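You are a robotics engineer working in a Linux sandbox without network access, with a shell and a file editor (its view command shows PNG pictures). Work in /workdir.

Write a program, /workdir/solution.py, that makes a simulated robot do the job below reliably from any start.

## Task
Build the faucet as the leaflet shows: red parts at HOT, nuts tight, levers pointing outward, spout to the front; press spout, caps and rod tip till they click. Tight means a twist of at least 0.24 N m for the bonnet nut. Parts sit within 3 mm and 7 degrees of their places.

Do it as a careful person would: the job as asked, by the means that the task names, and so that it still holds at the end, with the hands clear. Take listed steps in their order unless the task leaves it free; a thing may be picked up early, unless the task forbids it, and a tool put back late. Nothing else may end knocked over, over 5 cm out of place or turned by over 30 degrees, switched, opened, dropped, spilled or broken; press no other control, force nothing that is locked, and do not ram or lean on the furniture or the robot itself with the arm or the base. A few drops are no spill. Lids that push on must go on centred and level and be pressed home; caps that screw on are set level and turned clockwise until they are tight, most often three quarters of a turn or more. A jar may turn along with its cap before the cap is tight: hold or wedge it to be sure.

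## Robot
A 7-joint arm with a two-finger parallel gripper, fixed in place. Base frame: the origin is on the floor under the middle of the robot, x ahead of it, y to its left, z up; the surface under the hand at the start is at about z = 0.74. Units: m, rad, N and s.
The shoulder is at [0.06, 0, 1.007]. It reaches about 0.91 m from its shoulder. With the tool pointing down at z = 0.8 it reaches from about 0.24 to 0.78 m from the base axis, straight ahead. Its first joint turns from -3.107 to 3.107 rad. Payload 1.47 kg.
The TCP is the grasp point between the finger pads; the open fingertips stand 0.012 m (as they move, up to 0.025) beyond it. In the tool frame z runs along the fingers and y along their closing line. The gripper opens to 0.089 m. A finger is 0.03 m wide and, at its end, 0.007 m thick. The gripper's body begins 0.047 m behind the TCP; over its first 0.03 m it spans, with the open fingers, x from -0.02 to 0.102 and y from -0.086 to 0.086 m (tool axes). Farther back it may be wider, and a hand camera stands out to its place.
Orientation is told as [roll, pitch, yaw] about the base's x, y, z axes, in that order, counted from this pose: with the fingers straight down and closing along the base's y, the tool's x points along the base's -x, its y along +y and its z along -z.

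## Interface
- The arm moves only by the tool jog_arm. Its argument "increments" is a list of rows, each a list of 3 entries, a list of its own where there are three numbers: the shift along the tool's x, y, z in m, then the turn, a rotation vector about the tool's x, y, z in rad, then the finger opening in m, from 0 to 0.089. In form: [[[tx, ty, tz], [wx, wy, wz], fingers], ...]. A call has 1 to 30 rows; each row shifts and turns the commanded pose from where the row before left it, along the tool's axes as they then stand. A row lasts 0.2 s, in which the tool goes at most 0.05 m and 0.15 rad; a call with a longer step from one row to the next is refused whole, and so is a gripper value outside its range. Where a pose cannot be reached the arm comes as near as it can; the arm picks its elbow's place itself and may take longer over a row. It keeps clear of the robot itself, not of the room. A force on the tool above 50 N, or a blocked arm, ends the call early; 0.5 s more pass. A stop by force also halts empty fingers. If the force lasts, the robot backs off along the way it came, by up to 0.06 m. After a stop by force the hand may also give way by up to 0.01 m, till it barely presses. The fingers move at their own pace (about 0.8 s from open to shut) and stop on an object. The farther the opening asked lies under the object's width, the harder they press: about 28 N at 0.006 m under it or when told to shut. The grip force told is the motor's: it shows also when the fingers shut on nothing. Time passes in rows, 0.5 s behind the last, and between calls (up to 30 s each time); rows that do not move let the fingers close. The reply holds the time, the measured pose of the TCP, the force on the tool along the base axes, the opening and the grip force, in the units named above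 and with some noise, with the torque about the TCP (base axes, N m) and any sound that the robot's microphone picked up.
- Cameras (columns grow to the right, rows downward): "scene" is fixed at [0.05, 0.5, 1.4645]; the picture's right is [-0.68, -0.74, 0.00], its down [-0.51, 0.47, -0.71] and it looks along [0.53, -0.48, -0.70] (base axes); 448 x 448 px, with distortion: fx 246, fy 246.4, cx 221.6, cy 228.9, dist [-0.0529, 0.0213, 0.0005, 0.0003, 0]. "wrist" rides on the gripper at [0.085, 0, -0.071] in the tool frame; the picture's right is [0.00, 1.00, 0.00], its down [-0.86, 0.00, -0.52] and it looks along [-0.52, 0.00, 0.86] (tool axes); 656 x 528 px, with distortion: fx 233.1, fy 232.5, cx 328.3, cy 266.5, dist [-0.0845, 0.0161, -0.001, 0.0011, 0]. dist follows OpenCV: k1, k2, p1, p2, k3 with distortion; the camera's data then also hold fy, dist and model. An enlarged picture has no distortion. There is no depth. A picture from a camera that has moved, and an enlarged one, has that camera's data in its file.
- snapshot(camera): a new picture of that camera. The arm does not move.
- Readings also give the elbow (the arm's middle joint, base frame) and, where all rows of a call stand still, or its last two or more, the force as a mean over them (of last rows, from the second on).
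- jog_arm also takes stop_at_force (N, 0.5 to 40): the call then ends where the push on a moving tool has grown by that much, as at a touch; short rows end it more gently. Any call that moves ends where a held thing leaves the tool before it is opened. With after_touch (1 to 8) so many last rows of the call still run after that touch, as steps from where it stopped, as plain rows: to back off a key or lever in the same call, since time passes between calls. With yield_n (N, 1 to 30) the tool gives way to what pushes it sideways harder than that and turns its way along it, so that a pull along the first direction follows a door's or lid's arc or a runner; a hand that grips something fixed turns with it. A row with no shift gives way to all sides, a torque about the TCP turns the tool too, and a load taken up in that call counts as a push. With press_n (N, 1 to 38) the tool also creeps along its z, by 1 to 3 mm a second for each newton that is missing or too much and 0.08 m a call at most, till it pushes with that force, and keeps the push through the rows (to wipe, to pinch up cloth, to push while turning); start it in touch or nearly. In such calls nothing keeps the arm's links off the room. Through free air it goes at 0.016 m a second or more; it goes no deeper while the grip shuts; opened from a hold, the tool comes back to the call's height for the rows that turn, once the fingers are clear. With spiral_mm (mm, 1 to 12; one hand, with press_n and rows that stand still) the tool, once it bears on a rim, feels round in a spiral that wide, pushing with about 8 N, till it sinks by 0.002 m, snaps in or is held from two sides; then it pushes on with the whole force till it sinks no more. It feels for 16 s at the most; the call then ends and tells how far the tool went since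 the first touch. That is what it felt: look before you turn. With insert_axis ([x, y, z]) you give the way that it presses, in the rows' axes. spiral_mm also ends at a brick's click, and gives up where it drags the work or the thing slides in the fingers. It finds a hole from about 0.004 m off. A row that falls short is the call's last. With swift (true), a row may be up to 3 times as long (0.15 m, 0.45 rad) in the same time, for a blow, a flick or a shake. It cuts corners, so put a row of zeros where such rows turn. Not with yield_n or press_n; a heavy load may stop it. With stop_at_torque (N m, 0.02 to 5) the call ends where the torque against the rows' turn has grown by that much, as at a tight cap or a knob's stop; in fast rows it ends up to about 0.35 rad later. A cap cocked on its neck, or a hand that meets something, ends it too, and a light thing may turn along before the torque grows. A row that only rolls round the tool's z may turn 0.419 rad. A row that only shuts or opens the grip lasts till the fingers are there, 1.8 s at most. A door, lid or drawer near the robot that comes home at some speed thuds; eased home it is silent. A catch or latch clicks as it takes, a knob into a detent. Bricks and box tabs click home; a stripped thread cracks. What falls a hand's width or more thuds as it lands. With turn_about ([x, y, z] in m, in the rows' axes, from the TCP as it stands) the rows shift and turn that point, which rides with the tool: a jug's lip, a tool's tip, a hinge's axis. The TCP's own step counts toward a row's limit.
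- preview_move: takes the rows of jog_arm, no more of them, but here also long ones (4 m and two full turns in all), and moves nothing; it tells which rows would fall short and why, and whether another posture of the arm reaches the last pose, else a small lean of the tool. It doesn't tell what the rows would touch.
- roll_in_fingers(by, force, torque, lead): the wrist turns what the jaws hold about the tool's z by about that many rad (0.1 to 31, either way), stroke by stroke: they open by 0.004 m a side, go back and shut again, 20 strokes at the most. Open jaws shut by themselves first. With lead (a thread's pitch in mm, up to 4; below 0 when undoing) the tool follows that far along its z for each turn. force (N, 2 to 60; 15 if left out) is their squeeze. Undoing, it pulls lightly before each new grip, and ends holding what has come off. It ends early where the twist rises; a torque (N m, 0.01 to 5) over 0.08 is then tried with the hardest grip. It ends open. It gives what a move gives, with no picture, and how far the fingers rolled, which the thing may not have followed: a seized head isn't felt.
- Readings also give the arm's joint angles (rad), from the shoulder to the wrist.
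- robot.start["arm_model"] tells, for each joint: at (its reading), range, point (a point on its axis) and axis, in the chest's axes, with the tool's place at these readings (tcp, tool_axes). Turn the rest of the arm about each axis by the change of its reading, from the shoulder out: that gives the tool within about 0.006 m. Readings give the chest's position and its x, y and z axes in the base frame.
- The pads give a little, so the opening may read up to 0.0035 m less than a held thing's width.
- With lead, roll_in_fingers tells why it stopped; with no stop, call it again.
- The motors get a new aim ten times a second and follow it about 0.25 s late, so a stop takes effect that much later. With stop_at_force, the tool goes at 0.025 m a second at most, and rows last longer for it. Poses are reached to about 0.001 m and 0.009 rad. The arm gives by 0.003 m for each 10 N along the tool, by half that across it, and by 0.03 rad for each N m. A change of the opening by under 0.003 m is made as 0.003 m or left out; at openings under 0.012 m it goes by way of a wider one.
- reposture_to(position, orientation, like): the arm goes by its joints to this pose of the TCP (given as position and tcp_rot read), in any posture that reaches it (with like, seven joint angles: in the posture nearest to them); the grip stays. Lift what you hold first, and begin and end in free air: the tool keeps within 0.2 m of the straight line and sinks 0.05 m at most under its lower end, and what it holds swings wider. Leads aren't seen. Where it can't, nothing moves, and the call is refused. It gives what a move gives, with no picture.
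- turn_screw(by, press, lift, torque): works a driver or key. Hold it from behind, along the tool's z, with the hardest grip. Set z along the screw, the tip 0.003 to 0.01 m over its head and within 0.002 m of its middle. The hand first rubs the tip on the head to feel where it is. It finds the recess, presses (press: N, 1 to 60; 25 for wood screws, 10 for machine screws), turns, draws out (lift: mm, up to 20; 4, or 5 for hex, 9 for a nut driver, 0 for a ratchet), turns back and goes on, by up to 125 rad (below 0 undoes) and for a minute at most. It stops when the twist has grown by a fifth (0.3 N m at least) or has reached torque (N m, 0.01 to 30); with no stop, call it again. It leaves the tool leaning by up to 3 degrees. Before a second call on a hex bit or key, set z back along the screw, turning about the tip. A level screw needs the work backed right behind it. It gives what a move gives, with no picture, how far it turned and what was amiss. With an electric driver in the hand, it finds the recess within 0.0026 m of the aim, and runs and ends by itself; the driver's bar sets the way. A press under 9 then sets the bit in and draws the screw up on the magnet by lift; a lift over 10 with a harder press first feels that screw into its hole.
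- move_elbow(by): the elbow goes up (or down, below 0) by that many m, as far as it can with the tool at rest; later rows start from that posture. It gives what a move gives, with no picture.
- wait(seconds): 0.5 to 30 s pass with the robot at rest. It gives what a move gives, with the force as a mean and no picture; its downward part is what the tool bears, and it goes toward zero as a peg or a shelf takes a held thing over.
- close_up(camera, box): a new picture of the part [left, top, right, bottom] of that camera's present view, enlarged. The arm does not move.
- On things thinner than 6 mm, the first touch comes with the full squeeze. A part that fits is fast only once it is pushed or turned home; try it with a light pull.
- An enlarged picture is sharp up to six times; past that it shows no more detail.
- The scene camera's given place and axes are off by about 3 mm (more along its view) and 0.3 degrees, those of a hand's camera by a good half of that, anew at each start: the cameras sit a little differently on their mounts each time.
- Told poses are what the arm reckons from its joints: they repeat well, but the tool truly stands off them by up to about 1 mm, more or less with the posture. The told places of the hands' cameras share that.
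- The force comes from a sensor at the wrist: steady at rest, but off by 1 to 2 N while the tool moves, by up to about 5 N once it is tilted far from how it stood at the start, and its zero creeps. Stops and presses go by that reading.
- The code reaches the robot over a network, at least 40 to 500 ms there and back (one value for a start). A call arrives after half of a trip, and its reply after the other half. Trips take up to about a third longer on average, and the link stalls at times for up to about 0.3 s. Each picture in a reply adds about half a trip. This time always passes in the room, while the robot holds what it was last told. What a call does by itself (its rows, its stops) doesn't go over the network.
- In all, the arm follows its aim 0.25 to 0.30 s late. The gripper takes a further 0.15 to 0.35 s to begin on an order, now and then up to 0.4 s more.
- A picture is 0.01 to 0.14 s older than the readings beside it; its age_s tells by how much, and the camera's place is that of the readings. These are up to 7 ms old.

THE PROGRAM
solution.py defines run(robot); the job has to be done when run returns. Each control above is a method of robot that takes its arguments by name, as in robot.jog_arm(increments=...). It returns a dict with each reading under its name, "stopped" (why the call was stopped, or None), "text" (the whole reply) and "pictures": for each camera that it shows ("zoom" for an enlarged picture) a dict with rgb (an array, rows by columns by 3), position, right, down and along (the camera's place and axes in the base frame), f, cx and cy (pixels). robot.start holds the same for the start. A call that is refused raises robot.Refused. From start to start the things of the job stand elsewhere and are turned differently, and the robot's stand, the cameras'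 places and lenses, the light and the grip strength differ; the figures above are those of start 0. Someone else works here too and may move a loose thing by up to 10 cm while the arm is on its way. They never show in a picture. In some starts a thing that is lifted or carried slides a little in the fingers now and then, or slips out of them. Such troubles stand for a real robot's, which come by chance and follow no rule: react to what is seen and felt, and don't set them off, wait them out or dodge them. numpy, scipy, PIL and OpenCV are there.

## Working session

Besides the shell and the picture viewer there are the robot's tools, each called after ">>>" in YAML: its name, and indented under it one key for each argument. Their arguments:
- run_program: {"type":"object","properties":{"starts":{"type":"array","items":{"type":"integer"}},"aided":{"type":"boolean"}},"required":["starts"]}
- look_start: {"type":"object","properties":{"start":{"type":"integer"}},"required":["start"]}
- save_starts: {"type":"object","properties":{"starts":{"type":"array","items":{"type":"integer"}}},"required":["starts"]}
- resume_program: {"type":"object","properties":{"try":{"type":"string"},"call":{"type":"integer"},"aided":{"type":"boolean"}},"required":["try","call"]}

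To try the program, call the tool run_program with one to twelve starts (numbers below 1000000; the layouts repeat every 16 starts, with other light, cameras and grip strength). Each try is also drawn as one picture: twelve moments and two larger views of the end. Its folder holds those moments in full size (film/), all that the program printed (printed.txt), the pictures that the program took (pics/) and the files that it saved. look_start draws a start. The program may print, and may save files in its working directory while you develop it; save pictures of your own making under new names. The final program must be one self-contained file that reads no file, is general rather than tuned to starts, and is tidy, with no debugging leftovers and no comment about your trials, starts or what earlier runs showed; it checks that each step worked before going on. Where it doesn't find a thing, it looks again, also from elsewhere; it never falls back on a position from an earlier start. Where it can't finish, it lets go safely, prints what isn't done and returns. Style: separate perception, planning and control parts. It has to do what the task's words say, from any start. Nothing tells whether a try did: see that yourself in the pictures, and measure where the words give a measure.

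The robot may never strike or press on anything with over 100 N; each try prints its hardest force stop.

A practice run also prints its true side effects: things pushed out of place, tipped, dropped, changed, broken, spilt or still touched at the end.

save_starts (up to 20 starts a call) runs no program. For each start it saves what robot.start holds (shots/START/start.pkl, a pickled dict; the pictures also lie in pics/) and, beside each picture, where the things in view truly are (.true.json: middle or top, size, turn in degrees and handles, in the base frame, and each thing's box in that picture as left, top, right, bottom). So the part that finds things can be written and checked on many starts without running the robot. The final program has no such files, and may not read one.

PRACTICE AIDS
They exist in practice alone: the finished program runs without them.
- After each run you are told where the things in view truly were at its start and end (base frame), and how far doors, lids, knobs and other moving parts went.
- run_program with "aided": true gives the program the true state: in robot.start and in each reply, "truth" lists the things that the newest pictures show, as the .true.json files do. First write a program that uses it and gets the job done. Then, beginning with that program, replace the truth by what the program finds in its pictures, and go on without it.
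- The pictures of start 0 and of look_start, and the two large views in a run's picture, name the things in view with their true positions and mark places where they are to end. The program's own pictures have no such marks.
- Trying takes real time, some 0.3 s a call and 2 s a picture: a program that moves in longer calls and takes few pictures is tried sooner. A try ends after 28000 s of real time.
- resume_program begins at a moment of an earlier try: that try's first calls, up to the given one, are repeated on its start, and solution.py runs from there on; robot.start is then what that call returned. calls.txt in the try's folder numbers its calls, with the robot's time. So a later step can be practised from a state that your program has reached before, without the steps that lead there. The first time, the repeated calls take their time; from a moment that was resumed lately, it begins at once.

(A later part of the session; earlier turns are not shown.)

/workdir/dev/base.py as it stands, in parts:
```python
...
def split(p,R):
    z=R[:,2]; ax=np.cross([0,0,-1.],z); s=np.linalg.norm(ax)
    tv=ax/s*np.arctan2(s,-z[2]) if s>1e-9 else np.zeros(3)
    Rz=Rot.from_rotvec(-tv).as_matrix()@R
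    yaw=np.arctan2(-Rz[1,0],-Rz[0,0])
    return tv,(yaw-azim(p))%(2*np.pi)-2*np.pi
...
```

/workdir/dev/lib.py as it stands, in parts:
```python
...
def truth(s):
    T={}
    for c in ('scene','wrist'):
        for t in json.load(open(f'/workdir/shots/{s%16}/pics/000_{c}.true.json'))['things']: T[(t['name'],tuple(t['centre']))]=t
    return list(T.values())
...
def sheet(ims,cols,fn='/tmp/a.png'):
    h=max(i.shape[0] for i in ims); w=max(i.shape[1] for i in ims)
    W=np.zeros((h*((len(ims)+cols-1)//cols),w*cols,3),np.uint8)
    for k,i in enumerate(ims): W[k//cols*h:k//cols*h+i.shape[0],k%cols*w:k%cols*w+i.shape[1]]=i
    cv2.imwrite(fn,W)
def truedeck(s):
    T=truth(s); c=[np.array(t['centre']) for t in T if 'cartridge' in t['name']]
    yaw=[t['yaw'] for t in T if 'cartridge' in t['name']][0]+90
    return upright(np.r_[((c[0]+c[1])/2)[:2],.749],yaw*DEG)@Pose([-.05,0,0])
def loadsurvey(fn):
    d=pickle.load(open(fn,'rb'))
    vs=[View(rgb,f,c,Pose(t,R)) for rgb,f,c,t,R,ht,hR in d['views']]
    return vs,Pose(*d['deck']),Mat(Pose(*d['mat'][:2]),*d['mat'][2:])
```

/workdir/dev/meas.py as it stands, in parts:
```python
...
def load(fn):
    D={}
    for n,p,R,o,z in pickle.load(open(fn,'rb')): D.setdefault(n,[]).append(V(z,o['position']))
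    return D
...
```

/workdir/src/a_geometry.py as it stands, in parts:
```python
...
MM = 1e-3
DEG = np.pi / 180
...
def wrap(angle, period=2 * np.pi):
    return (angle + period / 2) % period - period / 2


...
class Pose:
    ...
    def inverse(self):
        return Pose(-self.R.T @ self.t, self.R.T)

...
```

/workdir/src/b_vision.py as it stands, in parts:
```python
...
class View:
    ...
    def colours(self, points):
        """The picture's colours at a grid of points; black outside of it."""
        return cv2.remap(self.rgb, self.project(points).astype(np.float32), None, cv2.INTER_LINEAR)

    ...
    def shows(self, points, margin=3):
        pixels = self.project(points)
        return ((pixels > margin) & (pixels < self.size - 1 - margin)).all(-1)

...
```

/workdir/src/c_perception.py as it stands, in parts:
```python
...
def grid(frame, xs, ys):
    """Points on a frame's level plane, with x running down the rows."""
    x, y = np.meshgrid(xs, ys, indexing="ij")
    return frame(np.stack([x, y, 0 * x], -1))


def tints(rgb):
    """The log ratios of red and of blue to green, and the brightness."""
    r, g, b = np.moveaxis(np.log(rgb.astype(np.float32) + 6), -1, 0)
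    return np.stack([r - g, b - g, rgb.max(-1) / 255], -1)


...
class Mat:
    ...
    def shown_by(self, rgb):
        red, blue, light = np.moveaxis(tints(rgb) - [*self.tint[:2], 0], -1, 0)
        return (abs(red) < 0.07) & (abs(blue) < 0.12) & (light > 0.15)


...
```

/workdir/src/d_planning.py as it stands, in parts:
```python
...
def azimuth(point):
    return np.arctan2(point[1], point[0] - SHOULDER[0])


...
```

```bash
cd /workdir && cat dev/lib.py dev/mk3.sh dev/mk2.sh dev/mont.py; cat dev/exp2.py; ls runs shots shots/0 shots/0/pics
```

```text
import glob,pickle,json,sys,os,time
for _f in sorted(glob.glob('/workdir/src/[a-y]*.py')): exec(compile(open(_f).read(),_f,'exec'))
np.set_printoptions(suppress=True,linewidth=160)
def pngpic(fn):
    z=json.load(open(fn[:-4]+'.json')); z['rgb']=cv2.imread(fn)[...,::-1].copy(); return z
def truth(s):
    T={}
    for c in ('scene','wrist'):
        for t in json.load(open(f'/workdir/shots/{s%16}/pics/000_{c}.true.json'))['things']: T[(t['name'],tuple(t['centre']))]=t
    return list(T.values())
def overlay(v,items,s=1.0,gamma=0.75,n=400):
    im=(255*(v.rgb[...,::-1]/255.)**gamma).astype(np.uint8).copy()
    im=cv2.resize(im,None,fx=s,fy=s,interpolation=cv2.INTER_AREA)
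    for mesh,pose in items:
        _,px,_=v.outline(mesh,pose,n)
        for p in px: cv2.circle(im,tuple(int(round(c*16)) for c in (p+.5)*s-.5),10,(255,0,255),-1,cv2.LINE_AA,4)
    return im
def sheet(ims,cols,fn='/tmp/a.png'):
    h=max(i.shape[0] for i in ims); w=max(i.shape[1] for i in ims)
    W=np.zeros((h*((len(ims)+cols-1)//cols),w*cols,3),np.uint8)
    for k,i in enumerate(ims): W[k//cols*h:k//cols*h+i.shape[0],k%cols*w:k%cols*w+i.shape[1]]=i
    cv2.imwrite(fn,W)
def truedeck(s):
    T=truth(s); c=[np.array(t['centre']) for t in T if 'cartridge' in t['name']]
    yaw=[t['yaw'] for t in T if 'cartridge' in t['name']][0]+90
    return upright(np.r_[((c[0]+c[1])/2)[:2],.749],yaw*DEG)@Pose([-.05,0,0])
def loadsurvey(fn):
    d=pickle.load(open(fn,'rb'))
    vs=[View(rgb,f,c,Pose(t,R)) for rgb,f,c,t,R,ht,hR in d['views']]
    return vs,Pose(*d['deck']),Mat(Pose(*d['mat'][:2]),*d['mat'][2:])
cd /workdir; cat src/[a-y]*.py > solution.py; cat >> solution.py
cd /workdir; cat src/a_geometry.py src/a_models.py src/b_vision.py src/d_planning.py src/e_control.py dev/exp2.py > solution.py; cat >> solution.py
import sys,glob
from PIL import Image, ImageDraw
# usage: mont.py out cols scale rot files...
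out=sys.argv[1]; cols=int(sys.argv[2]); sc=float(sys.argv[3]); rot=int(sys.argv[4]); fs=sys.argv[5:]
ims=[Image.open(f).convert('RGB').rotate(rot,expand=True) for f in fs]
w=int(max(i.width for i in ims)*sc); h=int(max(i.height for i in ims)*sc)
W=Image.new('RGB',(w*cols,h*((len(ims)+cols-1)//cols)))
for k,(i,f) in enumerate(zip(ims,fs)):
    i=i.resize((int(i.width*sc),int(i.height*sc)),Image.LANCZOS)
    ImageDraw.Draw(i).text((2,2),f.split('/')[-1][:-4],fill=(255,255,0))
    W.paste(i,((k%cols)*w,(k//cols)*h))
W.save(out)

class Eye:
    def __init__(self, robot, arm):
        self.robot, self.arm = robot, arm
        self.lens = robot.snapshot(camera='wrist')['pictures']['wrist']
        cal = np.array([0.84, 0.76, -0.81, -2.74, -5.63, -0.85]) * MM
        M = np.array([[0, 1, 0], [-0.8558, 0, -0.5173], [-0.5173, 0, 0.8558]]).T
        self.mount = Pose(np.array([.085, 0, -.0705]) + cal[:3], M @ turn(cal[3:]))
    def look(self, point, half, blockers=()):
        arm = self.arm
        cam = arm.pose @ self.mount; d = cam.inverse()(point); L = self.lens
        xy = d[:2] / d[2]; r2 = xy @ xy; u = np.array([L['cx'], L['cy']]) + L['f'] * xy * (1 + L['dist'][0] * r2 + L['dist'][1] * r2 * r2)
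        h = max(44, half * L['f'] / d[2])
        o = self.robot.close_up(camera='wrist', box=[int(u[0] - h * 1.24), int(u[1] - h), int(u[0] + h * 1.24), int(u[1] + h)])
        return View(o['pictures']['zoom'], cam, [(Mesh(*[box(*b) for b in hand_boxes(arm.width)[:9]]), arm.pose), *blockers])
    def viewpose(self, P, roll, theta, dist):
        h = hand_pose(P, roll)
        return h.shifted(- dist * h.R @ [-np.sin(theta), 0, np.cos(theta)] - h.R @ self.mount.t)
NSHOT = [0]
def dump(v, items, tag):
    im = v.rgb[..., ::-1].copy()
    for mesh, pose in items:
        for p in v.outline(mesh, pose, 300)[1]: cv2.circle(im, tuple(int(round(c * 16)) for c in p), 10, (255, 0, 255), -1, cv2.LINE_AA, 4)
    NSHOT[0] += 1
    cv2.imwrite(f'o{NSHOT[0]:03d}_{tag}.png', im)
def travel(arm, goal, z=0.97):
    up = lambda p: p.shifted(Z * max(0, z - p.t[2]))
    arm.move(up(arm.aim), up(goal), goal)
def see(arm, eye, mesh, pose, rolls, spread, tag):
    c = pose(mesh.centre); vs = []
    for r in rolls:
        travel(arm, eye.viewpose(c, r, 0.6, 0.2 + mesh.radius * .6)); vs.append(eye.look(c, mesh.radius + 0.01))
    pose, s = refine(vs, mesh, pose, spread, reaches=(20, 12, 6, 3))
    for v in vs: dump(v, [(mesh, pose)], tag)
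    print(tag, 'seen', np.round(pose.t, 4), round(pose.tilt / DEG, 1), round(pose.yaw / DEG, 1), round(s, 2))
    return pose
def take(arm, hand, pose, width):
    arm.opening = width + 0.016
    arm.move(hand.shifted(-hand.axis * 0.07)); arm.settle(hand.shifted(-hand.axis * 0.02)); print('  down', arm.feel(hand, step=.003))
    arm.set_fingers(width - 0.008); print('  grip', arm.width, arm.reply['finger_force']); arm.holding = arm.width
    held = arm.pose.inverse() @ pose
    arm.move(arm.aim.shifted(Z * 0.04), step=0.01)
    return held
def inhand(arm, eye, mesh, held, round_, tag):
    p = arm.pose @ held; v = eye.look(p(mesh.centre), mesh.radius)
    q, s = refine([v], mesh, p, [.002, .001, .001, .005, .03, 1e-5 if round_ else .03], arm.pose.R, reaches=(14, 8, 4, 3))
    dump(v, [(mesh, q)], tag); h = arm.pose.inverse() @ q
    print('  inhand', np.round(held.t / MM, 1), np.round(h.t / MM, 1), np.round(turn_vector(h.R @ held.R.T) / DEG, 1), round(s, 2))
    return h
def watch(arm, deck, point):
    def f():
        print('    ', np.round(deck.inverse()(arm.pose(point)) / MM, 1), 'F', np.round(arm.force, 1), 'T', arm.reply['torque'], 'lean', np.round(lean_and_roll(arm.pose)[0][:2] / DEG, 1), arm.reply.get('heard', ''))
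        return False
    return f
runs:
002_start0
003_start0
004_start0
005_start0
006_start7
007_start0
008_start0
009_start0
010_start0
011_start0
012_start0
013_start0
014_start0
015_start0
016_start0
016_start7
017_start1
017_start11
017_start12
017_start13
017_start14
017_start15
017_start2
017_start3
017_start5
017_start6
017_start8
017_start9

shots:
0
1
10
11
12
13
14
15
2
3
4
5
6
7
8
9

shots/0:
pics
start.pkl

shots/0/pics:
000_scene.json
000_scene.png
000_scene.true.json
000_wrist.json
000_wrist.png
000_wrist.true.json
```

View /workdir/start0/pics/000_wrist.png

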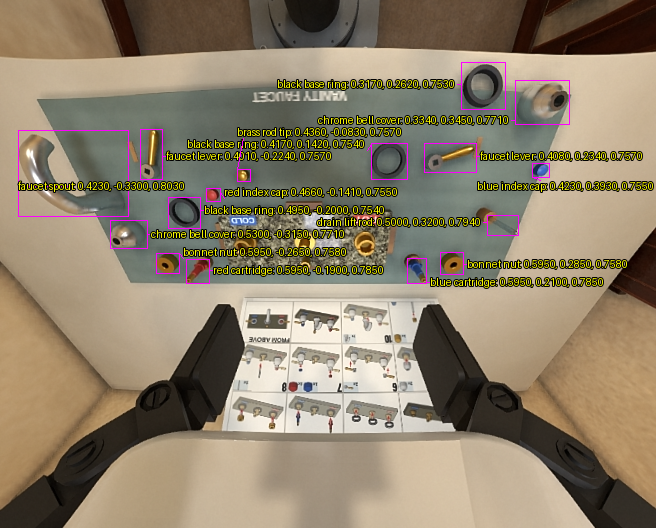

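```bash
cd /workdir && tail -40 solution.py; python3 -c "
import json
for t in json.load(open('shots/7/pics/000_scene.true.json'))['things']: print(t)
"; ls runs/017_start1 runs/017_start1/pics; cat runs/017_start2/printed.txt | tail -20
```

```text
        arm.settle(hand)
        if arm.feel(hand.shifted(-Z * 20 * MM), force=2.5, step=0.8 * MM):
            raise Trouble("the deck is not where it was seen")
        height = arm.pose.t[2] - fingertips(0) - SLAB_TOP
        print('touch', height, arm.force)
        arm.move(hand.shifted(Z * 0.04))
        arm.opening = WIDEST
        return height

    def calibrate(self):
        """Looks at the deck's fittings from all sides to learn how the camera sits on the hand."""
        height, sightings = self.touch_deck(), []
        plan = [("left", 0.16, -1.6, 0.6), ("left", 0.16, 0, 0.6), ("left", 0.16, 1.6, 0.6), ("stub", 0.3, 2.1, 0.3),
                ("stub", 0.16, 0.5, 0.6), ("stub", 0.3, -2.1, 0.5), ("right", 0.16, -1.6, 0.6),
                ("right", 0.16, 0, 0.6), ("right", 0.16, 1.6, 0.6)]
        for name, distance, roll, slant in plan:
            mesh, place = FITTINGS[name]
            pose = self.deck @ place
            view = self.look(pose(mesh.centre), 0.035, distance, roll, slant, )
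            pose = search([view.coarse(pose.t, 0.5 * MM)], mesh, [pose], disc(0.01, 0.7 * MM))[0][1]
            pose, score = refine([view], mesh, pose, [0.003, 0.003, 0.001, 0, 0, 0])
            print(name, round(score, 2), end='; ')
            if score > 0.35:
                sightings.append((self.arm.pose, place(mesh.centre), view.camera.inverse()(pose(mesh.centre))))
        if len(sightings) < 6:
            raise Trouble("the deck's fittings do not show clearly")
        old = self.eye.mount
        self.eye.mount, self.deck, miss = calibrate(sightings, self.eye.mount, self.deck, height)
        self.mat.frame.t[2] = self.deck.t[2]
        print('\ncal', np.round((self.eye.mount.t - old.t) / MM, 2), np.round(turn_vector(old.R.T @ self.eye.mount.R) / MM, 1), self.deck.t.round(4), round(self.deck.yaw / DEG, 2), round(miss / MM, 2))
        self.sightings = sightings
def run(robot):
    import pickle
    b = Bench(robot); b.find_deck(); b.calibrate(); out = []
    for k, y in enumerate((-0.32, 0, 0.32)):
        for x in (-0.1, 0.1)[::1 - 2 * (k % 2)]:
            p = b.mat.frame([x, y, 0])
            v = b.look(p, 0.165, 0.4, wrap(b.mat.frame.yaw - azimuth(p)), 0.35)
            out.append((v.rgb, v.f, v.centre, v.camera.t, v.camera.R, b.arm.pose.t, b.arm.pose.R))
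    pickle.dump(dict(views=out, deck=(b.deck.t, b.deck.R), mat=(b.mat.frame.t, b.mat.frame.R, b.mat.half, b.mat.tint), s=[(h.t, h.R, p, q) for h, p, q in b.sightings]), open('survey.pkl', 'wb'))
{'name': 'red cartridge', 'centre': [0.661, 0.251, 0.785], 'size': [0.026, 0.018, 0.073], 'yaw': -45.0, 'tilt': 0, 'foot_top_z': [0.749, 0.822], 'box': [255, 177, 260, 190]}
{'name': 'chrome bell cover', 'centre': [0.667, 0.15, 0.771], 'size': [0.045, 0.044, 0.045], 'yaw': -87.0, 'tilt': 0, 'foot_top_z': [0.749, 0.794], 'box': [272, 179, 283, 190]}
{'name': 'faucet lever', 'centre': [0.548, 0.081, 0.757], 'size': [0.074, 0.024, 0.016], 'yaw': -45.0, 'tilt': 0, 'foot_top_z': [0.749, 0.765], 'box': [296, 197, 306, 210]}
{'name': 'blue cartridge', 'centre': [0.378, 0.534, 0.785], 'size': [0.026, 0.018, 0.073], 'yaw': -45.0, 'tilt': 0, 'foot_top_z': [0.749, 0.822], 'box': [196, 238, 201, 251]}
{'name': 'chrome bell cover', 'centre': [0.255, 0.697, 0.768], 'size': [0.045, 0.044, 0.045], 'yaw': -62.0, 'tilt': 19, 'foot_top_z': [0.738, 0.799], 'box': [139, 280, 158, 296]}
{'name': 'faucet lever', 'centre': [0.23, 0.418, 0.757], 'size': [0.074, 0.024, 0.016], 'yaw': 86.0, 'tilt': 2, 'foot_top_z': [0.747, 0.766], 'box': [227, 281, 251, 289]}
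{'name': 'black base ring', 'centre': [0.257, 0.257, 0.752], 'size': [0.051, 0.05, 0.01], 'yaw': -9.0, 'tilt': 17, 'foot_top_z': [0.737, 0.767], 'box': [278, 263, 293, 280]}
{'name': 'black base ring', 'centre': [0.339, 0.368, 0.754], 'size': [0.051, 0.05, 0.01], 'yaw': 123.0, 'tilt': 0, 'foot_top_z': [0.749, 0.759], 'box': [240, 247, 254, 261]}
{'name': 'black base ring', 'centre': [0.484, 0.131, 0.754], 'size': [0.051, 0.05, 0.01], 'yaw': 148.0, 'tilt': 0, 'foot_top_z': [0.749, 0.759], 'box': [289, 210, 302, 221]}
{'name': 'drain lift rod', 'centre': [0.233, 0.544, 0.794], 'size': [0.008, 0.008, 0.09], 'yaw': -45.0, 'tilt': 0, 'foot_top_z': [0.749, 0.839], 'box': [194, 279, 199, 289]}
{'name': 'bonnet nut', 'centre': [0.714, 0.198, 0.758], 'size': [0.036, 0.036, 0.018], 'yaw': -45.0, 'tilt': 0, 'foot_top_z': [0.749, 0.767], 'box': [261, 177, 268, 184]}
{'name': 'red index cap', 'centre': [0.521, 0.186, 0.755], 'size': [0.018, 0.018, 0.013], 'yaw': -108.0, 'tilt': 0, 'foot_top_z': [0.749, 0.762]}
{'name': 'bonnet nut', 'centre': [0.325, 0.587, 0.758], 'size': [0.036, 0.036, 0.018], 'yaw': -45.0, 'tilt': 0, 'foot_top_z': [0.749, 0.767], 'box': [178, 258, 190, 270]}
{'name': 'blue index cap', 'centre': [0.107, 0.543, 0.751], 'size': [0.018, 0.018, 0.013], 'yaw': 149.0, 'tilt': 41, 'foot_top_z': [0.738, 0.763], 'box': [198, 332, 206, 341]}
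{'name': 'faucet spout', 'centre': [0.639, 0.079, 0.765], 'size': [0.045, 0.126, 0.109], 'yaw': -107.0, 'tilt': 96, 'foot_top_z': [0.735, 0.795], 'box': [283, 180, 312, 197]}
{'name': 'brass rod tip', 'centre': [0.456, 0.276, 0.757], 'size': [0.016, 0.016, 0.016], 'yaw': 12.0, 'tilt': 0, 'foot_top_z': [0.749, 0.765]}
runs/017_start1:
calls.txt
film
film.png
pics
printed.txt
solution.py
survey.pkl

runs/017_start1/pics:
000_scene.json
000_scene.png
000_wrist.json
000_wrist.png
001_wrist.json
001_wrist.png
002_scene.json
002_scene.png
005_wrist.json
005_wrist.png
006_zoom.json
006_zoom.png
015_zoom.json
015_zoom.png
018_zoom.json
018_zoom.png
020_zoom.json
020_zoom.png
023_zoom.json
023_zoom.png
025_zoom.json
025_zoom.png
029_zoom.json
029_zoom.png
032_zoom.json
032_zoom.png
034_zoom.json
034_zoom.png
037_zoom.json
037_zoom.png
039_zoom.json
039_zoom.png
042_zoom.json
042_zoom.png
044_zoom.json
044_zoom.png
047_zoom.json
047_zoom.png
050_zoom.json
050_zoom.png
052_zoom.json
052_zoom.png
touch 0.7502413601349979 [-0.3 -0.1  0.5]
left 0.77; left 0.8; left 0.75; stub 0.82; stub 0.83; Traceback (most recent call last):
  File "<frozen runpy>", line 203, in _run_module_as_main
  File "<frozen runpy>", line 88, in _run_code
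  File "solution.py", line 866, in run
    b = Bench(robot); b.find_deck(); b.calibrate(); out = []
                                     ~~~~~~~~~~~^^
  File "solution.py", line 851, in calibrate
    view = self.look(pose(mesh.centre), 0.035, distance, roll, slant, )
  File "solution.py", line 803, in look
    self.go(hand)
    ~~~~~~~^^^^^^
  File "solution.py", line 797, in go
    self.arm.move(*plan_way(self.obstacles(but), self.arm.aim, goal, self.arm.opening, load))
    ~~~~~~~~~~~~~^^^^^^^^^^^^^^^^^^^^^^^^^^^^^^^^^^^^^^^^^^^^^^^^^^^^^^^^^^^^^^^^^^^^^^^^^^^^
  File "solution.py", line 733, in move
    raise Trouble(f"the arm fell short ({self.reply['stopped']})")
<run_path>.Trouble: the arm fell short (None)
```

```bash
cd /workdir && cat > /tmp/t1.py <<'EOF'
exec(open('/workdir/dev/lib.py').read())
s=int(sys.argv[1])
fn=glob.glob(f'/workdir/runs/01[67]_start{s}/survey.pkl')[0]
vs,deck,mat=loadsurvey(fn)
print(mat.tint,mat.half,[v.size for v in vs])
sheet([v.rgb[...,::-1] for v in vs],3)
EOF
python3 /tmp/t1.py 5; tail -5 runs/017_start2/calls.txt | cut -c1-400
```

```text
[-0.07598591 -0.07755852  0.43921569] [0.15709251 0.39492682] [array([656, 527]), array([656, 527]), array([656, 527]), array([656, 527]), array([656, 527]), array([656, 527])]
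19 33.2 s jog_arm
20 33.6 s close_up
21 36.2 s jog_arm
22 36.6 s close_up
23 42.7 s jog_arm
```

View /tmp/a.png

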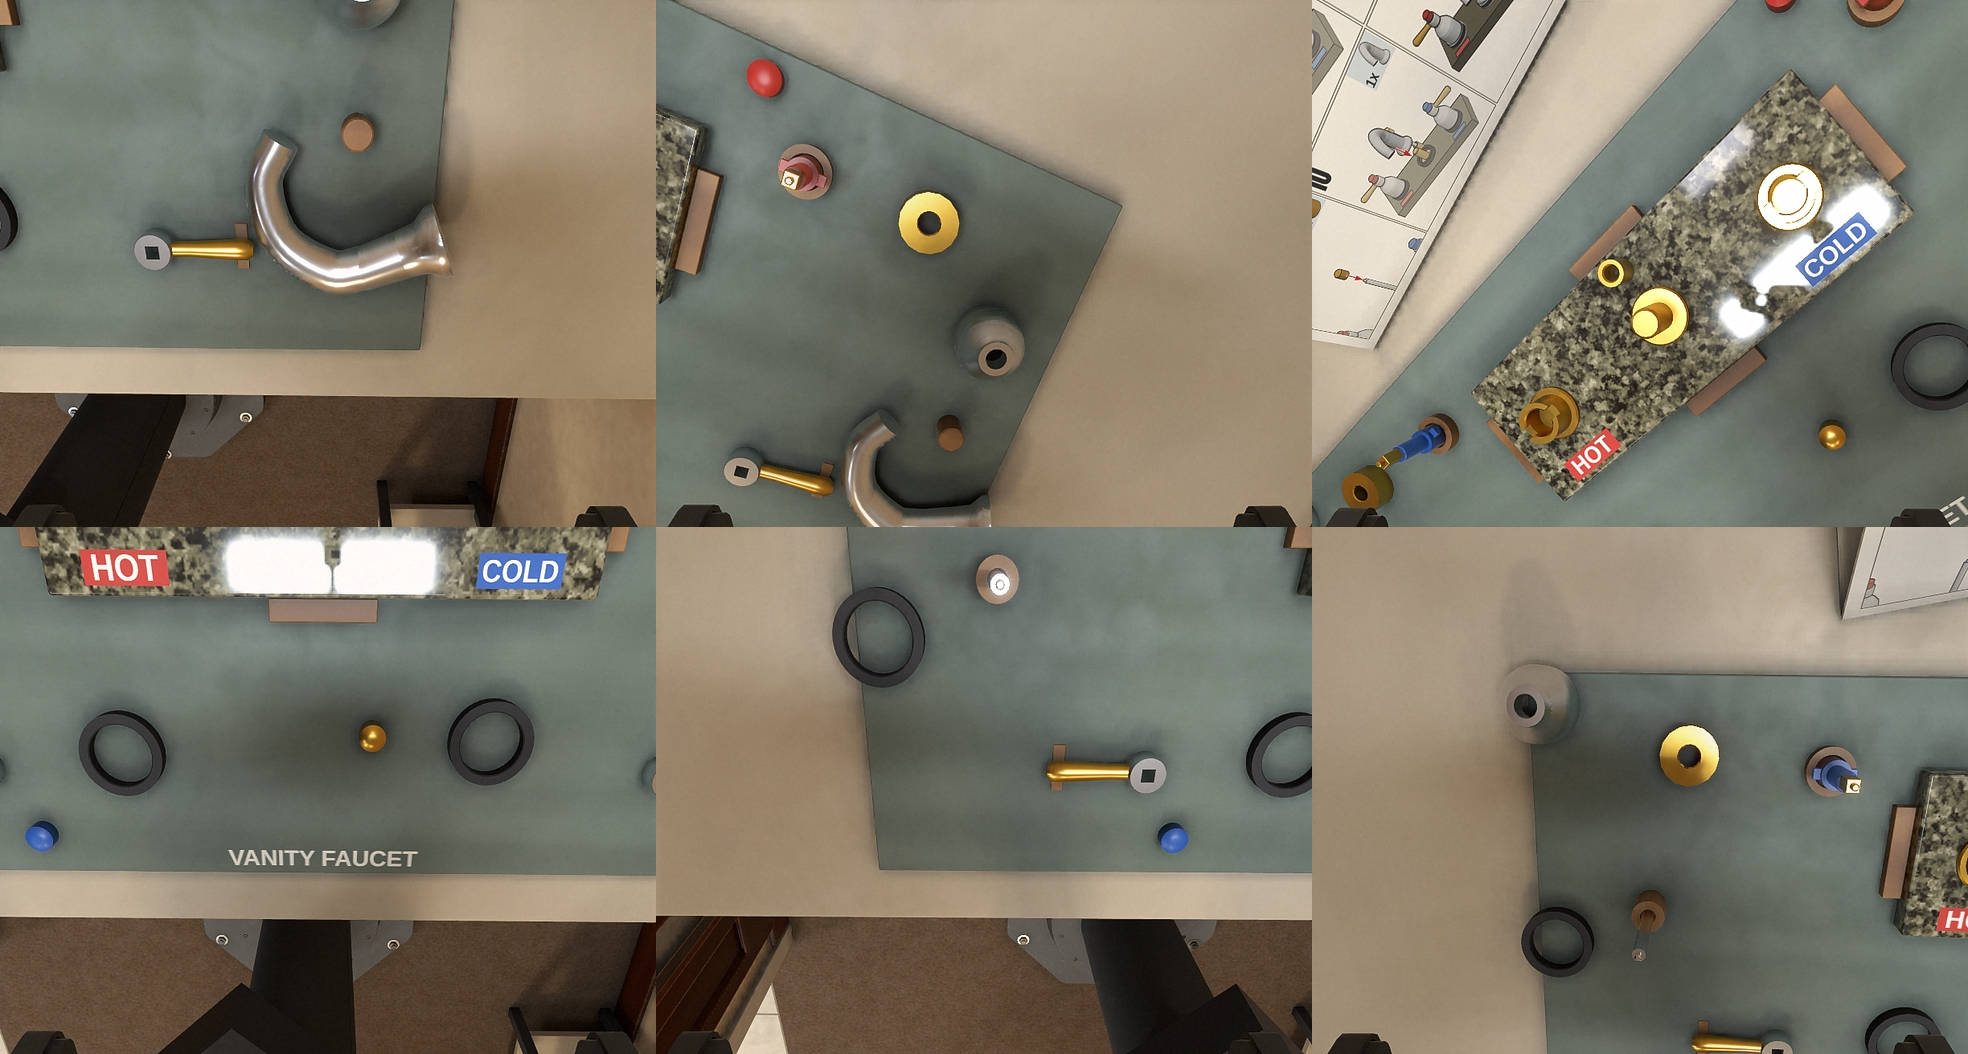

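```bash
cd /workdir && cat > /tmp/t2.py <<'EOF'
exec(open('/workdir/dev/lib.py').read())
import collections
S=collections.defaultdict(list)
keys={'black base ring':[(22.3*np.cos(a),22.3*np.sin(a),10) for a in np.arange(12)*.52],
'bonnet nut':[(12*np.cos(a),12*np.sin(a),17.7) for a in np.arange(12)*.52],
'red index cap':[(5*np.cos(a),5*np.sin(a),12) for a in np.arange(12)*.52],
'blue index cap':[(5*np.cos(a),5*np.sin(a),12) for a in np.arange(12)*.52],
'brass rod tip':[(4.5*np.cos(a),4.5*np.sin(a),15) for a in np.arange(12)*.52],
'chrome bell cover':[(9*np.cos(a),9*np.sin(a),45) for a in np.arange(12)*.52]}
H={'black base ring':10,'bonnet nut':17.7,'red index cap':13,'blue index cap':13,'brass rod tip':16,'chrome bell cover':45}
for fn in sorted(glob.glob('/workdir/runs/01[67]_start*/survey.pkl')):
    s=int(fn.split('start')[1].split('/')[0]); vs,deck,mat=loadsurvey(fn)
    print(s,mat.tint.round(2),end=' ')
    for t in truth(s):
        if t['name'] in keys and t['tilt']<3:
            P=np.array(t['centre'])+(np.array(keys[t['name']])-[0,0,H[t['name']]/2])*MM
            for v in vs:
                if v.shows(P).all(): S[t['name']].append(tints(v.colours(P[None]))[0]-[*mat.tint[:2],0])
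    for nm,P in (('table',mat.frame([[x,y,-.009] for x in(-.1,0,.1) for y in(-.47,.47)])),('mat',mat.frame([[x,y,0] for x in np.arange(-.13,-.02,.02) for y in np.arange(-.35,.35,.02)])),
        ('cup',deck([[-.045+.008*np.cos(a),.31+.008*np.sin(a),.023] for a in np.arange(12)*.52])),('block',deck([[-.058,y,.014] for y in np.arange(-.02,.02,.005)]))):
        for v in vs:
            q=P[v.shows(P)]
            if len(q): S[nm].append(tints(v.colours(q[None]))[0]-[*mat.tint[:2],0])
print()
for k,a in S.items():
    a=np.vstack(a); print(k.ljust(20),len(a),*[np.percentile(a[:,i],[2,10,50,90,98]).round(2) for i in range(3)])
EOF
python3 /tmp/t2.py
```

```text
0 [-0.08 -0.07  0.45] 7 [-0.04 -0.08  0.42] 1 [-0.09 -0.05  0.52] 11 [-0.19  0.    0.46] 12 [-0.13 -0.03  0.51] 13 [-0.1  -0.05  0.47] 14 [-0.1  -0.05  0.44] 15 [-0.12 -0.05  0.45] 3 [-0.15 -0.03  0.42] 5 [-0.08 -0.08  0.44] 6 [-0.11 -0.07  0.4 ] 8 [-0.13  0.    0.45] 9 [-0.13 -0.03  0.36] 
chrome bell cover    276 [0.06 0.11 0.21 0.25 0.27] [-0.16 -0.14 -0.07  0.05  0.07] [0.3  0.35 0.5  0.6  1.  ]
black base ring      660 [0.06 0.07 0.1  0.13 0.15] [0.02 0.05 0.09 0.12 0.13] [0.15 0.17 0.22 0.26 0.29]
bonnet nut           336 [0.07 0.08 0.27 0.44 0.5 ] [-1.07 -0.96 -0.71 -0.01  0.07] [0.39 0.46 0.92 1.   1.  ]
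red index cap        288 [0.18 0.74 1.1  1.22 1.26] [-0.14 -0.11 -0.04  0.04  0.07] [0.13 0.56 0.69 0.84 0.93]
blue index cap       204 [-0.41 -0.37 -0.25 -0.12 -0.07] [0.42 0.48 0.57 0.66 0.68] [0.33 0.41 0.56 0.72 0.75]
brass rod tip        312 [0.14 0.23 0.4  0.5  0.51] [-1.15 -1.09 -0.91 -0.48 -0.16] [0.17 0.42 0.58 0.93 1.  ]
table                119 [0.17 0.18 0.2  0.24 0.25] [-0.16 -0.15 -0.12 -0.08 -0.07] [0.44 0.48 0.58 0.67 0.71]
mat                  5473 [-0.03 -0.01  0.01  0.08  0.28] [-0.22 -0.04 -0.    0.02  0.07] [0.13 0.29 0.41 0.5  0.58]
cup                  317 [0.1  0.18 0.35 0.4  0.43] [-0.36 -0.33 -0.24 -0.01  0.05] [0.25 0.32 0.44 0.66 0.95]
block                208 [0.23 0.24 0.3  0.38 0.4 ] [-0.27 -0.24 -0.08 -0.03 -0.02] [0.35 0.4  0.47 0.59 0.63]
```

```bash
cd /workdir && cat > /tmp/t3.py <<'EOF'
exec(open('/workdir/dev/lib.py').read())
for s in range(16):
    D=truedeck(s); B=D.inverse()
    out=[]
    for t in truth(s):
        if 'spout' in t['name'] or 'lever' in t['name']:
            out.append((t['name'][7:],(B(np.array(t['centre']))*1000).round().astype(int).tolist(),round(wrap(t['yaw']*DEG-D.yaw)/DEG),t['tilt']))
    print(s,D.t[:2].round(2),round(D.yaw/DEG),round(azimuth(D.t)/DEG),out)
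# mat extents in deck frame
for fn in sorted(glob.glob('/workdir/runs/01[67]_start*/survey.pkl')):
    vs,deck,mat=loadsurvey(fn)
    xs,ys=np.arange(-0.3,0.2,MM),np.arange(-0.5,0.5,MM); P=grid(deck,xs,ys)
    m=np.any([mat.shown_by(v.colours(P)) for v in vs],0)
    px,py=m.mean(1),m.mean(0)
    print(fn[14:25],xs[px>0.5*np.percentile(px,70)][[0,-1]].round(3),ys[py>0.5*np.percentile(py,70)][[0,-1]].round(3),round(wrap(mat.frame.yaw-deck.yaw)/DEG,1))
EOF
python3 /tmp/t3.py
```

```text
0 [0.54 0.01] 0 1 [('lever', [-144, -234, 8], 155, 2), ('lever', [-137, 224, 8], 110, 2), ('spout', [-122, -340, 54], -90, 2)]
1 [0.41 0.43] 45 50 [('lever', [-150, -240, 8], -90, 0), ('lever', [-150, 240, 8], 90, 0), ('spout', [-123, -340, 54], -90, 2)]
2 [0.48 0.43] 45 45 [('lever', [-150, -240, 8], -90, 0), ('lever', [-150, 240, 8], 90, 0), ('spout', [-123, -340, 54], -90, 2)]
3 [0.52 0.39] 45 41 [('lever', [-150, -240, 8], -90, 0), ('lever', [-150, 239, 8], 90, 0), ('spout', [-122, -340, 54], -90, 2)]
4 [0.38 0.39] 45 51 [('lever', [-150, -240, 8], -90, 0), ('lever', [-175, 247, 8], 162, 2), ('spout', [-122, -340, 54], -90, 2)]
5 [0.48 0.43] 45 45 [('lever', [-150, -240, 8], -90, 0), ('lever', [-149, 240, 8], 90, 0), ('spout', [-123, -329, 16], -82, 96)]
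6 [0.45 0.39] 45 45 [('lever', [-150, -240, 8], -90, 0), ('lever', [-170, 243, 8], 161, 2), ('spout', [-116, -315, 16], -110, 96)]
7 [0.48 0.36] 45 40 [('lever', [-150, -240, 8], -90, 0), ('lever', [-137, 223, 8], 41, 2), ('spout', [-87, -306, 16], -152, 96)]
8 [0.38 0.39] 45 51 [('lever', [-138, -230, 8], 81, 3), ('lever', [-150, 240, 8], 90, 0), ('spout', [-122, -340, 54], -90, 2)]
9 [0.45 0.39] 45 45 [('lever', [-149, -240, 8], -90, 0), ('lever', [-150, 240, 8], 90, 0), ('spout', [-95, -346, 16], 3, 96)]
10 [0.48 0.29] 45 34 [('lever', [-150, -240, 8], -90, 0), ('lever', [-141, 231, 8], -88, 3), ('spout', [-122, -340, 54], -90, 2)]
11 [0.52 0.39] 45 40 [('lever', [-150, -239, 8], -90, 0), ('lever', [-150, 240, 8], 90, 0), ('spout', [-123, -339, 54], -90, 2)]
12 [0.45 0.46] 45 50 [('lever', [-131, -243, 8], 72, 3), ('lever', [-150, 240, 8], 90, 0), ('spout', [-134, -359, 16], 5, 96)]
13 [0.54 0.01] 0 1 [('lever', [-167, -244, 8], -171, 2), ('lever', [-150, 240, 8], 90, 0), ('spout', [-122, -340, 54], -90, 2)]
14 [ 0.5  -0.09] 0 -12 [('lever', [-150, -240, 8], -90, 0), ('lever', [-138, 239, 8], -6, 2), ('spout', [-122, -340, 54], -90, 2)]
15 [0.56 0.36] 45 36 [('lever', [-150, -240, 8], -90, 0), ('lever', [-150, 240, 8], 90, 0), ('spout', [-122, -339, 54], -90, 2)]
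016_start0/ [-0.223  0.106] [-0.389  0.389] 0.1
016_start7/ [-0.223  0.104] [-0.388  0.389] -0.1
017_start1/ [-0.225  0.104] [-0.387  0.389] -0.6
017_start11 [-0.222  0.103] [-0.388  0.388] 0.0
017_start12 [-0.222  0.104] [-0.387  0.389] 0.2
017_start13 [-0.223  0.105] [-0.388  0.389] 0.0
017_start14 [-0.223  0.106] [-0.388  0.388] -0.0
017_start15 [-0.224  0.104] [-0.388  0.389] 1.0
017_start3/ [-0.223  0.105] [-0.387  0.389] -2.2
017_start5/ [-0.223  0.105] [-0.389  0.388] 0.4
017_start6/ [-0.223  0.106] [-0.391  0.387] -0.2
017_start8/ [-0.223  0.105] [-0.388  0.389] 0.8
017_start9/ [-0.223  0.105] [-0.389  0.388] 0.5
```

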